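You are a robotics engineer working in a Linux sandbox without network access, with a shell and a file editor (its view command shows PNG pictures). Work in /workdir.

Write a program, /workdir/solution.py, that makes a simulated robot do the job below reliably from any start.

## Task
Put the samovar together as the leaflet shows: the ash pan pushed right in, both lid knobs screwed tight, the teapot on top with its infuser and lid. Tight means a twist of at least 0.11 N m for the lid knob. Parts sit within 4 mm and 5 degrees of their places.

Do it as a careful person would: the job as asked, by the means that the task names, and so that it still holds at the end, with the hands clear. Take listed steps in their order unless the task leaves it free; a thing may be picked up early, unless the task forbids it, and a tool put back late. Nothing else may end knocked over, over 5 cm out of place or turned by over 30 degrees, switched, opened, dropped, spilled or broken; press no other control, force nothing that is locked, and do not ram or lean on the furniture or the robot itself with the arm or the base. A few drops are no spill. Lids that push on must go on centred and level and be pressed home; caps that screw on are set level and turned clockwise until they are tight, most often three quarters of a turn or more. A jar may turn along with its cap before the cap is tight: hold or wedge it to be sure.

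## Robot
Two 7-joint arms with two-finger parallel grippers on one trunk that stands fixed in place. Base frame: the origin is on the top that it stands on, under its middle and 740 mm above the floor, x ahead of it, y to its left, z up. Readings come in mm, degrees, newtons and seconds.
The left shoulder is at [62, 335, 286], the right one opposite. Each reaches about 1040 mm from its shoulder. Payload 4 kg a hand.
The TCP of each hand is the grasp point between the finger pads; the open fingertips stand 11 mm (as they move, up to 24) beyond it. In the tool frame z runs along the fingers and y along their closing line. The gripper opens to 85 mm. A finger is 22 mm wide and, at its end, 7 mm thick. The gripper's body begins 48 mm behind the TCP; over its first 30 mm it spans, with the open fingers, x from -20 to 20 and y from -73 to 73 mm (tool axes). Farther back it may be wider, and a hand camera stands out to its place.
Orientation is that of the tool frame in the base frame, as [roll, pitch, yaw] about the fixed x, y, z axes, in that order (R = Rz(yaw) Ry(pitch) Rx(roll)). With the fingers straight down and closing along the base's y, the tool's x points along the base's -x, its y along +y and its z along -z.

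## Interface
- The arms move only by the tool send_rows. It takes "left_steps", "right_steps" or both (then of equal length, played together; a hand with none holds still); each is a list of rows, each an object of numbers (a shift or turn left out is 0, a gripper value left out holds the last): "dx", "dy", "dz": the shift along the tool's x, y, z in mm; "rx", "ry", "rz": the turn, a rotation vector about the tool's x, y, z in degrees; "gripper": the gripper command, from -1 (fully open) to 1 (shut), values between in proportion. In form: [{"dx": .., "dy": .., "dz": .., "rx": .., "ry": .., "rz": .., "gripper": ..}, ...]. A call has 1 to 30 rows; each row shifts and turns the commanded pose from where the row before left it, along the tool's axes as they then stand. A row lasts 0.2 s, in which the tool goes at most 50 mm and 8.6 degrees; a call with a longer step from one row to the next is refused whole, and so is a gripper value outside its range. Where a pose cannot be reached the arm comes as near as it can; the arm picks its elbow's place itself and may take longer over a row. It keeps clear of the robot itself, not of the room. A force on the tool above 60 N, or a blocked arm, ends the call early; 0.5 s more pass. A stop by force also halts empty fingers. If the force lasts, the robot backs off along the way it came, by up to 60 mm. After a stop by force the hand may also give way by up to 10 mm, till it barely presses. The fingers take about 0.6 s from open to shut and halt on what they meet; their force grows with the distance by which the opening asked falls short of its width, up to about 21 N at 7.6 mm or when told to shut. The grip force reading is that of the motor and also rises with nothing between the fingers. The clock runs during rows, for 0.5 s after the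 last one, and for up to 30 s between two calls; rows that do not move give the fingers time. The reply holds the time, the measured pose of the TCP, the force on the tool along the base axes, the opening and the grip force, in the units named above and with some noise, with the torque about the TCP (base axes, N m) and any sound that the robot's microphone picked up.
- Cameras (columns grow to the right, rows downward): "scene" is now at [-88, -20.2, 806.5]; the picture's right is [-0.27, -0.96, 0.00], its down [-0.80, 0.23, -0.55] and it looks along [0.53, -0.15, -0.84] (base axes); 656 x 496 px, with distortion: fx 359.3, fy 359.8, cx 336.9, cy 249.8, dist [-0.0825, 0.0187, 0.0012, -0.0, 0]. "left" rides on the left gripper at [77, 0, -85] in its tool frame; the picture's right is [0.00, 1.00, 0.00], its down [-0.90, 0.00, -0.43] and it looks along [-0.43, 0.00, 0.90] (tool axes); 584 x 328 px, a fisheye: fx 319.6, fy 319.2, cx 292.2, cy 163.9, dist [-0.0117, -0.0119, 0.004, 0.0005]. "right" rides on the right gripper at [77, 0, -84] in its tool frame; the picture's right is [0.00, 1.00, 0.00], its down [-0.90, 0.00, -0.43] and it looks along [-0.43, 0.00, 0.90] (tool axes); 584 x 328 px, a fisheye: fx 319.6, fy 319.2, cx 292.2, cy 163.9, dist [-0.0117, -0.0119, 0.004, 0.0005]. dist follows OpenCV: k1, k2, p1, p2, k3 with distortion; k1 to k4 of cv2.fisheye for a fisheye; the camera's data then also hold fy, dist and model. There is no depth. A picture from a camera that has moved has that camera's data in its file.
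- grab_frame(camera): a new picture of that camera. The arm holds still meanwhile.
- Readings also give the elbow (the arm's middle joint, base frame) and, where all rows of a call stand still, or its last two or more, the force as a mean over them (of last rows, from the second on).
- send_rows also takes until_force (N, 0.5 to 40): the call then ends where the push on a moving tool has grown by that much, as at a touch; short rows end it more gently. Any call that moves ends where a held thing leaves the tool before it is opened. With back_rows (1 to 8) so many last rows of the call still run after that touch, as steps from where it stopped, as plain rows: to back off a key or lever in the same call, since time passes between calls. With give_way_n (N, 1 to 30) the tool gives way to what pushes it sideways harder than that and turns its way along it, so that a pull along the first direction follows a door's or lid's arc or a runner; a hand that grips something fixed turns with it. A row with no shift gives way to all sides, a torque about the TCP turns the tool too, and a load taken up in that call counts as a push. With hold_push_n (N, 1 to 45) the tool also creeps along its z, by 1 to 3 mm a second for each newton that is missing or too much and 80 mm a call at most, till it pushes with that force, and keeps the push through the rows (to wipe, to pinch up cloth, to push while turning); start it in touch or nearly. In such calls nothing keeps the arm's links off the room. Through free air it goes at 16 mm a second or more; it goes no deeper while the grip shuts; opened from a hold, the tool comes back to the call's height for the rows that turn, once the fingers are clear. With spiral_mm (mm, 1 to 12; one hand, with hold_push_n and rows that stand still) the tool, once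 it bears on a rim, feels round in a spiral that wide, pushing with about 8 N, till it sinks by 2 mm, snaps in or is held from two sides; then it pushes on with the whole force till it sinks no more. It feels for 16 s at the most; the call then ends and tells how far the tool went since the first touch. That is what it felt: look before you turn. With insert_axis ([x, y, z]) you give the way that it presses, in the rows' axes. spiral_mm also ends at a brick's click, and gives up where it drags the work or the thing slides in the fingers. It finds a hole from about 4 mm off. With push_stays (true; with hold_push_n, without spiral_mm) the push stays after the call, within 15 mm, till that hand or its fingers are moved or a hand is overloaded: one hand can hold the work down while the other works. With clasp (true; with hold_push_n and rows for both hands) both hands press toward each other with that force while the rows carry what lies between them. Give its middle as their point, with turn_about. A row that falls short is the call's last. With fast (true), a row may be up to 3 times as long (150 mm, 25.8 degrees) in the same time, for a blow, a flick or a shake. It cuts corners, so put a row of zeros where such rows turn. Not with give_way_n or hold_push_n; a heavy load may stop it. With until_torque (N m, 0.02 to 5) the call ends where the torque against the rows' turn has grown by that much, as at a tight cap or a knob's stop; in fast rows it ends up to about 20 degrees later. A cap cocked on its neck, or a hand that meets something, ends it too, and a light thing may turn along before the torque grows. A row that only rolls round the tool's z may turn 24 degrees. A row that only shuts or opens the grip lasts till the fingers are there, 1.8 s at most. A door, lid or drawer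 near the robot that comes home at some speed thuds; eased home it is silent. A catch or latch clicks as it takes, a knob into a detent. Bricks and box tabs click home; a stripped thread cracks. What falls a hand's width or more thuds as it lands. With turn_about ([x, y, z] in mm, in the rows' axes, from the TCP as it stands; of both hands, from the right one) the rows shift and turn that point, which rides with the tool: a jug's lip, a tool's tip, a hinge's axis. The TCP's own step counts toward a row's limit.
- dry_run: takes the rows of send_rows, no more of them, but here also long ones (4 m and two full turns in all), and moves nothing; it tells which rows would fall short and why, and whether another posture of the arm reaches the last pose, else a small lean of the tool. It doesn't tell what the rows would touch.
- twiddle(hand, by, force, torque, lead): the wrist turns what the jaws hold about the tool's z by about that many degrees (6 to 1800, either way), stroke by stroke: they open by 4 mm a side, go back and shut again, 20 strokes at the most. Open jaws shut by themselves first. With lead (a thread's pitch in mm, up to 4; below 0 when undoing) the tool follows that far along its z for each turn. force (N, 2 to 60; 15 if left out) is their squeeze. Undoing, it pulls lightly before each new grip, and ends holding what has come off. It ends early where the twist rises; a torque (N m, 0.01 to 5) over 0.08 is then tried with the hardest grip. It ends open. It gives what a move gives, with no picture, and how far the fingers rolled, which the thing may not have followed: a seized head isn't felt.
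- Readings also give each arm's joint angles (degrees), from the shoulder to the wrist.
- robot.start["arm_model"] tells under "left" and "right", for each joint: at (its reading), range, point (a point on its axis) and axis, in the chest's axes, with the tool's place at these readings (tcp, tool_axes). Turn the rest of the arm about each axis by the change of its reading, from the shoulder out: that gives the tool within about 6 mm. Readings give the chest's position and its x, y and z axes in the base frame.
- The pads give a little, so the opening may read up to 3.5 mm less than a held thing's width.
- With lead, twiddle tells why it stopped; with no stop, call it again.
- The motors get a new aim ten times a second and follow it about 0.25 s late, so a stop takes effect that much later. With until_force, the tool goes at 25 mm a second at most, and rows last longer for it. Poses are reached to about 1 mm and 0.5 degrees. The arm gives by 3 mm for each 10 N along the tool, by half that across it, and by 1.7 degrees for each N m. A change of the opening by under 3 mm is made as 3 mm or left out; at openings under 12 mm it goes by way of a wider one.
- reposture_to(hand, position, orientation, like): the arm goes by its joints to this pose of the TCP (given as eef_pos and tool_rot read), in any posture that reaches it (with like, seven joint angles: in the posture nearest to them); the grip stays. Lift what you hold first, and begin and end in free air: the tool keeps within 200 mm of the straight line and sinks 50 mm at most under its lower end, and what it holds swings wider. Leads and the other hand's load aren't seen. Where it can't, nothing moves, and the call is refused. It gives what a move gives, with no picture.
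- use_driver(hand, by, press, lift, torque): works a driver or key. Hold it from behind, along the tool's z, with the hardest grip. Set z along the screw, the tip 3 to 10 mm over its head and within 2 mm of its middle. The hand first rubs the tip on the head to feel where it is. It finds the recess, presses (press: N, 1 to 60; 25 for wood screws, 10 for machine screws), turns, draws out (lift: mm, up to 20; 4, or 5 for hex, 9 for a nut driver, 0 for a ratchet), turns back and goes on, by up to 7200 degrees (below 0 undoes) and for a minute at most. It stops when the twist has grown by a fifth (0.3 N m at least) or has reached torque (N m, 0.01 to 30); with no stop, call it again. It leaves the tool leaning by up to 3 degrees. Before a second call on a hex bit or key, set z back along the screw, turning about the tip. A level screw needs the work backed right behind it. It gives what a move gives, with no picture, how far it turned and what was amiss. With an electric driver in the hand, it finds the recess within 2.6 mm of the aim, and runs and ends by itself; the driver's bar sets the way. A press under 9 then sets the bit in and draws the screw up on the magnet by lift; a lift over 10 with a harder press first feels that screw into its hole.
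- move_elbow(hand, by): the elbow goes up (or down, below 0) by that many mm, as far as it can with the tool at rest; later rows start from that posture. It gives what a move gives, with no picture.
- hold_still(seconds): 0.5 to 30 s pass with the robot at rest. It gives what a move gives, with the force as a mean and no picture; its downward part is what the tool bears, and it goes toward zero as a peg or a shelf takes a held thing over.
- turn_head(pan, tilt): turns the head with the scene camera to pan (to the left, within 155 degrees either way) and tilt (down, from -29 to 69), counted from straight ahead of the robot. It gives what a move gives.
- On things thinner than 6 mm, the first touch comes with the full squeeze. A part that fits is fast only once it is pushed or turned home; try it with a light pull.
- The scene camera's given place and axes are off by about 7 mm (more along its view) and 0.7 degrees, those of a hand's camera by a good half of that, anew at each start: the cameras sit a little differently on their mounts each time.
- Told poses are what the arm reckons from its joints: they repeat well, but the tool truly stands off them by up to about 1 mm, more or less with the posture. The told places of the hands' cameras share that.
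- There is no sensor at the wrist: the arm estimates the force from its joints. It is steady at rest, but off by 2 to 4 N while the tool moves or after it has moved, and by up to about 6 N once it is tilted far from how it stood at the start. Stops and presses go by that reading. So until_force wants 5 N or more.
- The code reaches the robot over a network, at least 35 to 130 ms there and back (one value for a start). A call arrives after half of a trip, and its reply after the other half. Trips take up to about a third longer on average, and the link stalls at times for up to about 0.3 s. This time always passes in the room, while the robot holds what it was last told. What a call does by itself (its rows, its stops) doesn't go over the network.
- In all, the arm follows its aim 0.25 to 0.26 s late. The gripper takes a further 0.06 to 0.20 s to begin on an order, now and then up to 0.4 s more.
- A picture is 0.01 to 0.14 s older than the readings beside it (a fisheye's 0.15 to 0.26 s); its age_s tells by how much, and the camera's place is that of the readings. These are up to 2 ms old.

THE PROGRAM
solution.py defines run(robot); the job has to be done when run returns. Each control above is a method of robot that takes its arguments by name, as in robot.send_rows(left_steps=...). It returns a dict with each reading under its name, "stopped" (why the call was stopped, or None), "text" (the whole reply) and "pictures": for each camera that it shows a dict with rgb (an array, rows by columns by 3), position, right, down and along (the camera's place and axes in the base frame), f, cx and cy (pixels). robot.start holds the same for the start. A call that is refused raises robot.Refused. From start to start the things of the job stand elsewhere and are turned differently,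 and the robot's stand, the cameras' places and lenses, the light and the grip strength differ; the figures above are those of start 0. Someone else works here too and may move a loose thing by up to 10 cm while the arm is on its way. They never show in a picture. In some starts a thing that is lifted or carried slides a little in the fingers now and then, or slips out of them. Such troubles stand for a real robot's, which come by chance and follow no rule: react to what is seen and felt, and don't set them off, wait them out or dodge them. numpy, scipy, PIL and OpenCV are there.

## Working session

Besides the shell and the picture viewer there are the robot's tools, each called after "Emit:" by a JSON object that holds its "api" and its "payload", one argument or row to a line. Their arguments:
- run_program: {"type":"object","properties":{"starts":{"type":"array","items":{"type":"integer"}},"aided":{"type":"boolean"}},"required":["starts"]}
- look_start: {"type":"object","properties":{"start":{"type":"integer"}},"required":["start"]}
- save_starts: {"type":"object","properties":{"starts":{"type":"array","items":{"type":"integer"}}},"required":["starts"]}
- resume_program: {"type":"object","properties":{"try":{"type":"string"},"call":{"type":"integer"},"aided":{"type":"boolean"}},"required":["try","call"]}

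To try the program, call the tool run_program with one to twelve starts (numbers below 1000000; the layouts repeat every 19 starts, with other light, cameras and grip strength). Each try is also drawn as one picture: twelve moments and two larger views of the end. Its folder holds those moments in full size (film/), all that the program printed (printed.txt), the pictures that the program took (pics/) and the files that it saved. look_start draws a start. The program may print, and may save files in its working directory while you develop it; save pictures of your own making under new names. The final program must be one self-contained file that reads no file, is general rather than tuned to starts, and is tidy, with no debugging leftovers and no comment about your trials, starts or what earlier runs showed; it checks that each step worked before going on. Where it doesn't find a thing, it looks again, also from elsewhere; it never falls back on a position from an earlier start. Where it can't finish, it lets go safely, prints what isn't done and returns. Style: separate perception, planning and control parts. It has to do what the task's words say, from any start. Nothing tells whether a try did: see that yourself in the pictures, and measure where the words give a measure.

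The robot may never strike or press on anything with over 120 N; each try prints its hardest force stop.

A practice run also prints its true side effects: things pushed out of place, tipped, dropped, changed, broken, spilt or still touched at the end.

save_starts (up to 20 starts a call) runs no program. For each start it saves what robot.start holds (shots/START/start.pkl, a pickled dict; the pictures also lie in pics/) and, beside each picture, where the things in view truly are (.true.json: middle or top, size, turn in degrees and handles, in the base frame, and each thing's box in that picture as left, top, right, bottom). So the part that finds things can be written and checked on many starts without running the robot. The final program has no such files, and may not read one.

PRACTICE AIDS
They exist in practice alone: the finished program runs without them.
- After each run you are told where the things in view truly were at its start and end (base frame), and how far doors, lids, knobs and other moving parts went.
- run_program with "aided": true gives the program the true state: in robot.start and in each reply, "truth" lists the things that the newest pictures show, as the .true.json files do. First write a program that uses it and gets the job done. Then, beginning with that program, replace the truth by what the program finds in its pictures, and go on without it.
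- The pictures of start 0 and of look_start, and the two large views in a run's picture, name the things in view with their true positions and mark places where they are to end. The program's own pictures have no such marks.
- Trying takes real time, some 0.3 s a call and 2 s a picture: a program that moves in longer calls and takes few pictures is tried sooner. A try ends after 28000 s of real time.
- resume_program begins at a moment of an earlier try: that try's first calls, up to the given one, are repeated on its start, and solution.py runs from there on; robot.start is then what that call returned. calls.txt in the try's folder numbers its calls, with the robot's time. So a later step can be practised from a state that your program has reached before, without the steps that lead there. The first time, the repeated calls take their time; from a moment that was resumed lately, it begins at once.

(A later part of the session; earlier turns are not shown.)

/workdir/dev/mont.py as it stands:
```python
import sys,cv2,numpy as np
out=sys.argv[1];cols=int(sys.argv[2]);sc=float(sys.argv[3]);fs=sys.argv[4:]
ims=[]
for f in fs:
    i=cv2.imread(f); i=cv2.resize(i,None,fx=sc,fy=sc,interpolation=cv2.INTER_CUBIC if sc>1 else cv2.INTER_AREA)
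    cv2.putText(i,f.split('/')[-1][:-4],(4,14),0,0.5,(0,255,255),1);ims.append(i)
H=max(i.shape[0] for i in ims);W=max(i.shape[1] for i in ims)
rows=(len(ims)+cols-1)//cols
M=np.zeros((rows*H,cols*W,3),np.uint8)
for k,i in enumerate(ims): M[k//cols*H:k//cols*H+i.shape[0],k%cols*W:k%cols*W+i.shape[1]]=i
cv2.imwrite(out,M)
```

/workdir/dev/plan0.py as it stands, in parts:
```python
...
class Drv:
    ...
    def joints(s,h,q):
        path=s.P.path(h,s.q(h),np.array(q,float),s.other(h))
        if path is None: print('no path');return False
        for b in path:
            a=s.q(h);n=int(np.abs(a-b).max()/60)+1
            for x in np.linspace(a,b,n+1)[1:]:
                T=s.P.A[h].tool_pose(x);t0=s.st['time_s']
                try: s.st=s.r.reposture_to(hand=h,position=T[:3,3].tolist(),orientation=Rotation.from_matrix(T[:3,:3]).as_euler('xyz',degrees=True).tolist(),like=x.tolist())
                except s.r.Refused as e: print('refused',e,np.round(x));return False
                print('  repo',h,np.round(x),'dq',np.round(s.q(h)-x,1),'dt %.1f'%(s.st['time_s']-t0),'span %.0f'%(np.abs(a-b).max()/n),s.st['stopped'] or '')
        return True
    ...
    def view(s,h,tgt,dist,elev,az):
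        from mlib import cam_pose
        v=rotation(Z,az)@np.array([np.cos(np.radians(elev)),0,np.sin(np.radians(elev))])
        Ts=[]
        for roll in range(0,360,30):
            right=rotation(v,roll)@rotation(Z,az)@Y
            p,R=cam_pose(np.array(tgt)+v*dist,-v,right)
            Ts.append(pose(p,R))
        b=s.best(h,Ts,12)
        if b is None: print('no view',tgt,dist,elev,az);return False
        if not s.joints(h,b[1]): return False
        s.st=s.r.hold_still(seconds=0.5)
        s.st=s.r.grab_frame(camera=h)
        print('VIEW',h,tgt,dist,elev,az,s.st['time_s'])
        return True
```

Emit:
{"api": "run_program", "payload": {
  "starts": [17],
  "aided": true
}}

```text
start 17: the program crashed; ended at 26 s after 9 calls; force stops 0; side effects: none; picture: runs/005_start17/film.png
truly, at the start (base frame, mm): samovar boiler middle [359.0, 243.0, 90.0], turned 66.0 degrees; ash pan middle [583.0, 161.0, 14.0], turned 133.0 degrees; tap handle middle [221.0, -175.0, 24.0], turned 139.0 degrees; charcoal insert middle [147.0, 196.0, 51.0], turned 177.0 degrees; boiler lid middle [164.0, -68.0, 16.0], turned -48.0 degrees; teapot ring middle [462.0, 84.0, 16.0], turned 148.0 degrees; enamel teapot middle [610.0, 513.0, 36.0], turned 129.0 degrees; tea infuser middle [685.0, 306.0, 26.0], turned 42.0 degrees; teapot lid middle [779.0, 511.0, 16.0], turned -175.0 degrees; lid knob middle [300.0, -59.0, 11.0], turned 121.0 degrees; lid knob middle [423.0, -8.0, 11.0], turned 142.0 degrees; samovar leaflet middle [351.0, 615.0, 133.0], turned 45.0 degrees; small parts block middle [335.0, -99.0, 15.0], turned 30.0 degrees
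truly, at the end (base frame, mm): samovar boiler middle [359.0, 243.0, 90.0], turned 66.0 degrees; ash pan middle [583.0, 161.0, 14.0], turned 133.0 degrees; tap handle middle [221.0, -175.0, 24.0], turned 139.0 degrees; charcoal insert middle [147.0, 196.0, 51.0], turned 177.0 degrees; boiler lid middle [164.0, -68.0, 16.0], turned -48.0 degrees; teapot ring middle [462.0, 84.0, 16.0], turned 148.0 degrees; enamel teapot middle [610.0, 513.0, 36.0], turned 129.0 degrees; tea infuser middle [685.0, 306.0, 26.0], turned 42.0 degrees; teapot lid middle [779.0, 511.0, 16.0], turned -175.0 degrees; lid knob middle [300.0, -59.0, 11.0], turned 121.0 degrees; lid knob middle [423.0, -8.0, 11.0], turned 142.0 degrees; samovar leaflet middle [351.0, 615.0, 133.0], turned 45.0 degrees; small parts block middle [335.0, -99.0, 15.0], turned 30.0 degrees
  repo left [  2.  17.  31.  79. -10.  82. -89.] dq [-1.4 -0.2 -2.2 -0.   0.8 -0.1 -0.6] dt 4.0 span 57 
  repo left [ -1.  14.  23.  72.  -8.  87. -32.] dq [-2.1  0.  -2.8 -0.1  0.6  0.1 -0.5] dt 3.7 span 57 
  repo left [-4. 11. 15. 64. -5. 91. 26.] dq [-3.1  0.1 -4.1 -0.2  1.   0.  -0.9] dt 3.7 span 57 
  repo left [-7.  8.  8. 57. -3. 96. 83.] dq [-3.1 -0.  -3.8 -0.1  0.6 -0.1 -0.4] dt 3.7 span 57 
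  repo left [-10.   5.   0.  50.   0. 100. 140.] dq [-1.4  0.2 -1.8 -0.4  0.3  0.3 -0.5] dt 3.7 span 57 
  repo right [49. 28. -0. 72. -9. 72. 92.] dq [ 0.6 -0.1  1.   0.3 -0.5 -0.2  0.3] dt 3.0 span 43 
  repo right [ 53.  37.  -0.  63. -19.  62.  49.] dq [ 0.3 -0.1  0.4  0.2 -0.2 -0.2  0.1] dt 3.0 span 43 
Traceback (most recent call last):
  File "solution.py", line 14, in run
    d.view('right',[c[0],c[1],z],dist,el,ya+az)
    ~~~~~~^^^^^^^^^^^^^^^^^^^^^^^^^^^^^^^^^^^^^
  File "/workdir/dev/plan0.py", line 103, in view
    print('VIEW',h,tgt,dist,elev,az,s.st['time_s'])
                                    ~~~~^^^^^^^^^^
KeyError: 'time_s'
```

```bash
cd /workdir; sed -i 's/s.st=s.r.grab_frame(camera=h)/s.last=s.r.grab_frame(camera=h)/' dev/plan0.py; sed -i "s/print('  repo',h,np.round(x),'dq'/(np.abs(s.q(h)-x).max()>6 or s.st['stopped']) and print('  repo',h,np.round(x),'dq'/" dev/plan0.py
```

```text
(no output)
```

Emit:
{"api": "run_program", "payload": {
  "starts": [17],
  "aided": true
}}

```text
start 17: the program ran to its end; ended at 450 s after 236 calls; force stops 0; side effects: none; picture: runs/006_start17/film.png
truly, at the start (base frame, mm): samovar boiler middle [359.0, 243.0, 90.0], turned 66.0 degrees; ash pan middle [583.0, 161.0, 14.0], turned 133.0 degrees; tap handle middle [221.0, -175.0, 24.0], turned 139.0 degrees; charcoal insert middle [147.0, 196.0, 51.0], turned 177.0 degrees; boiler lid middle [164.0, -68.0, 16.0], turned -48.0 degrees; teapot ring middle [462.0, 84.0, 16.0], turned 148.0 degrees; enamel teapot middle [610.0, 513.0, 36.0], turned 129.0 degrees; tea infuser middle [685.0, 306.0, 26.0], turned 42.0 degrees; teapot lid middle [779.0, 511.0, 16.0], turned -175.0 degrees; lid knob middle [300.0, -59.0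, 11.0], turned 121.0 degrees; lid knob middle [423.0, -8.0, 11.0], turned 142.0 degrees; samovar leaflet middle [351.0, 615.0, 133.0], turned 45.0 degrees; small parts block middle [335.0, -99.0, 15.0], turned 30.0 degrees
truly, at the end (base frame, mm): samovar boiler middle [359.0, 243.0, 90.0], turned 66.0 degrees; ash pan middle [583.0, 161.0, 14.0], turned 133.0 degrees; tap handle middle [221.0, -175.0, 24.0], turned 139.0 degrees; charcoal insert middle [147.0, 196.0, 51.0], turned 177.0 degrees; boiler lid middle [164.0, -68.0, 16.0], turned -48.0 degrees; teapot ring middle [462.0, 84.0, 16.0], turned 148.0 degrees; enamel teapot middle [610.0, 513.0, 36.0], turned 129.0 degrees; tea infuser middle [685.0, 306.0, 26.0], turned 42.0 degrees; teapot lid middle [779.0, 511.0, 16.0], turned -175.0 degrees; lid knob middle [300.0, -59.0, 11.0], turned 121.0 degrees; lid knob middle [415.0, 60.0, 11.0], turned 32.0 degrees; samovar leaflet middle [351.0, 615.0, 133.0], turned 45.0 degrees
EW right [335.0, -99.0, 15.0] 215.0 88 0 221.3
VIEW right [335.0, -99.0, 15.0] 200 45 30.0 228.8
VIEW right [335.0, -99.0, 15.0] 200 45 -60.0 233.9
no view [335.0, -99.0, 15.0] 200 45 210.0
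VIEW right [335.0, -99.0, 15.0] 200 45 120.0 247.7
VIEW right [335.0, -99.0, 15.0] 200 18 30.0 254.8
VIEW right [335.0, -99.0, 15.0] 200 18 -60.0 260.2
no view [335.0, -99.0, 15.0] 200 18 210.0
VIEW right [335.0, -99.0, 15.0] 200 18 120.0 267.4
VIEW right [583.0, 161.0, 14.0] 164.0 88 0 276.0
no view [583.0, 161.0, 14.0] 150 45 133.0
no view [583.0, 161.0, 14.0] 150 45 43.0
no view [583.0, 161.0, 14.0] 150 45 313.0
VIEW right [583.0, 161.0, 14.0] 150 45 223.0 286.2
no view [583.0, 161.0, 14.0] 150 18 133.0
no view [583.0, 161.0, 14.0] 150 18 43.0
no view [583.0, 161.0, 14.0] 150 18 313.0
no view [583.0, 161.0, 14.0] 150 18 223.0
VIEW left [462.0, 84.0, 16.0] 166.0 88 0 296.0
no view [462.0, 84.0, 16.0] 150 45 148.0
VIEW left [462.0, 84.0, 16.0] 150 45 58.0 310.3
VIEW left [462.0, 84.0, 16.0] 150 45 328.0 315.3
VIEW left [462.0, 84.0, 16.0] 150 45 238.0 323.8
no view [462.0, 84.0, 16.0] 150 18 148.0
VIEW left [462.0, 84.0, 16.0] 150 18 58.0 334.0
no view [462.0, 84.0, 16.0] 150 18 328.0
no view [462.0, 84.0, 16.0] 150 18 238.0
VIEW left [685.0, 306.0, 26.0] 176.0 88 0 342.0
VIEW left [685.0, 306.0, 26.0] 150 45 42.0 348.2
VIEW left [685.0, 306.0, 26.0] 150 45 -48.0 353.4
VIEW left [685.0, 306.0, 26.0] 150 45 222.0 362.7
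VIEW left [685.0, 306.0, 26.0] 150 45 132.0 372.0
no view [685.0, 306.0, 26.0] 150 18 42.0
no view [685.0, 306.0, 26.0] 150 18 -48.0
VIEW left [685.0, 306.0, 26.0] 150 18 222.0 378.9
no view [685.0, 306.0, 26.0] 150 18 132.0
VIEW left [610.0, 513.0, 36.0] 216.0 88 0 387.4
no view [610.0, 513.0, 36.0] 180 45 129.0
VIEW left [610.0, 513.0, 36.0] 180 45 39.0 393.6
VIEW left [610.0, 513.0, 36.0] 180 45 309.0 400.2
VIEW left [610.0, 513.0, 36.0] 180 45 219.0 407.1
no view [610.0, 513.0, 36.0] 180 18 129.0
no view [610.0, 513.0, 36.0] 180 18 39.0
no view [610.0, 513.0, 36.0] 180 18 309.0
no view [610.0, 513.0, 36.0] 180 18 219.0
VIEW left [779.0, 511.0, 16.0] 166.0 88 0 415.8
VIEW left [779.0, 511.0, 16.0] 150 45 -175.0 429.2
VIEW left [779.0, 511.0, 16.0] 150 45 -265.0 438.9
no view [779.0, 511.0, 16.0] 150 45 5.0
VIEW left [779.0, 511.0, 16.0] 150 45 -85.0 446.3
no view [779.0, 511.0, 16.0] 150 18 -175.0
no view [779.0, 511.0, 16.0] 150 18 -265.0
no view [779.0, 511.0, 16.0] 150 18 5.0
VIEW left [779.0, 511.0, 16.0] 150 18 -85.0 450.0
real 361.50304770469666
```

```bash
cd /workdir; grep -v "^VIEW\|^no view" runs/006_start17/printed.txt | head -20; ls runs/006_start17/pics/*.png | wc -l; F=($(ls runs/006_start17/pics/*.png | tail -n +4)); python3 dev/mont.py pics/a.png 3 1.1 ${F[@]:0:12}; python3 dev/mont.py pics/b.png 4 0.8 ${F[@]:12:24}; python3 dev/mont.py pics/c.png 4 0.8 ${F[@]:36:28}
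```

```text
real 361.50304770469666
54
```

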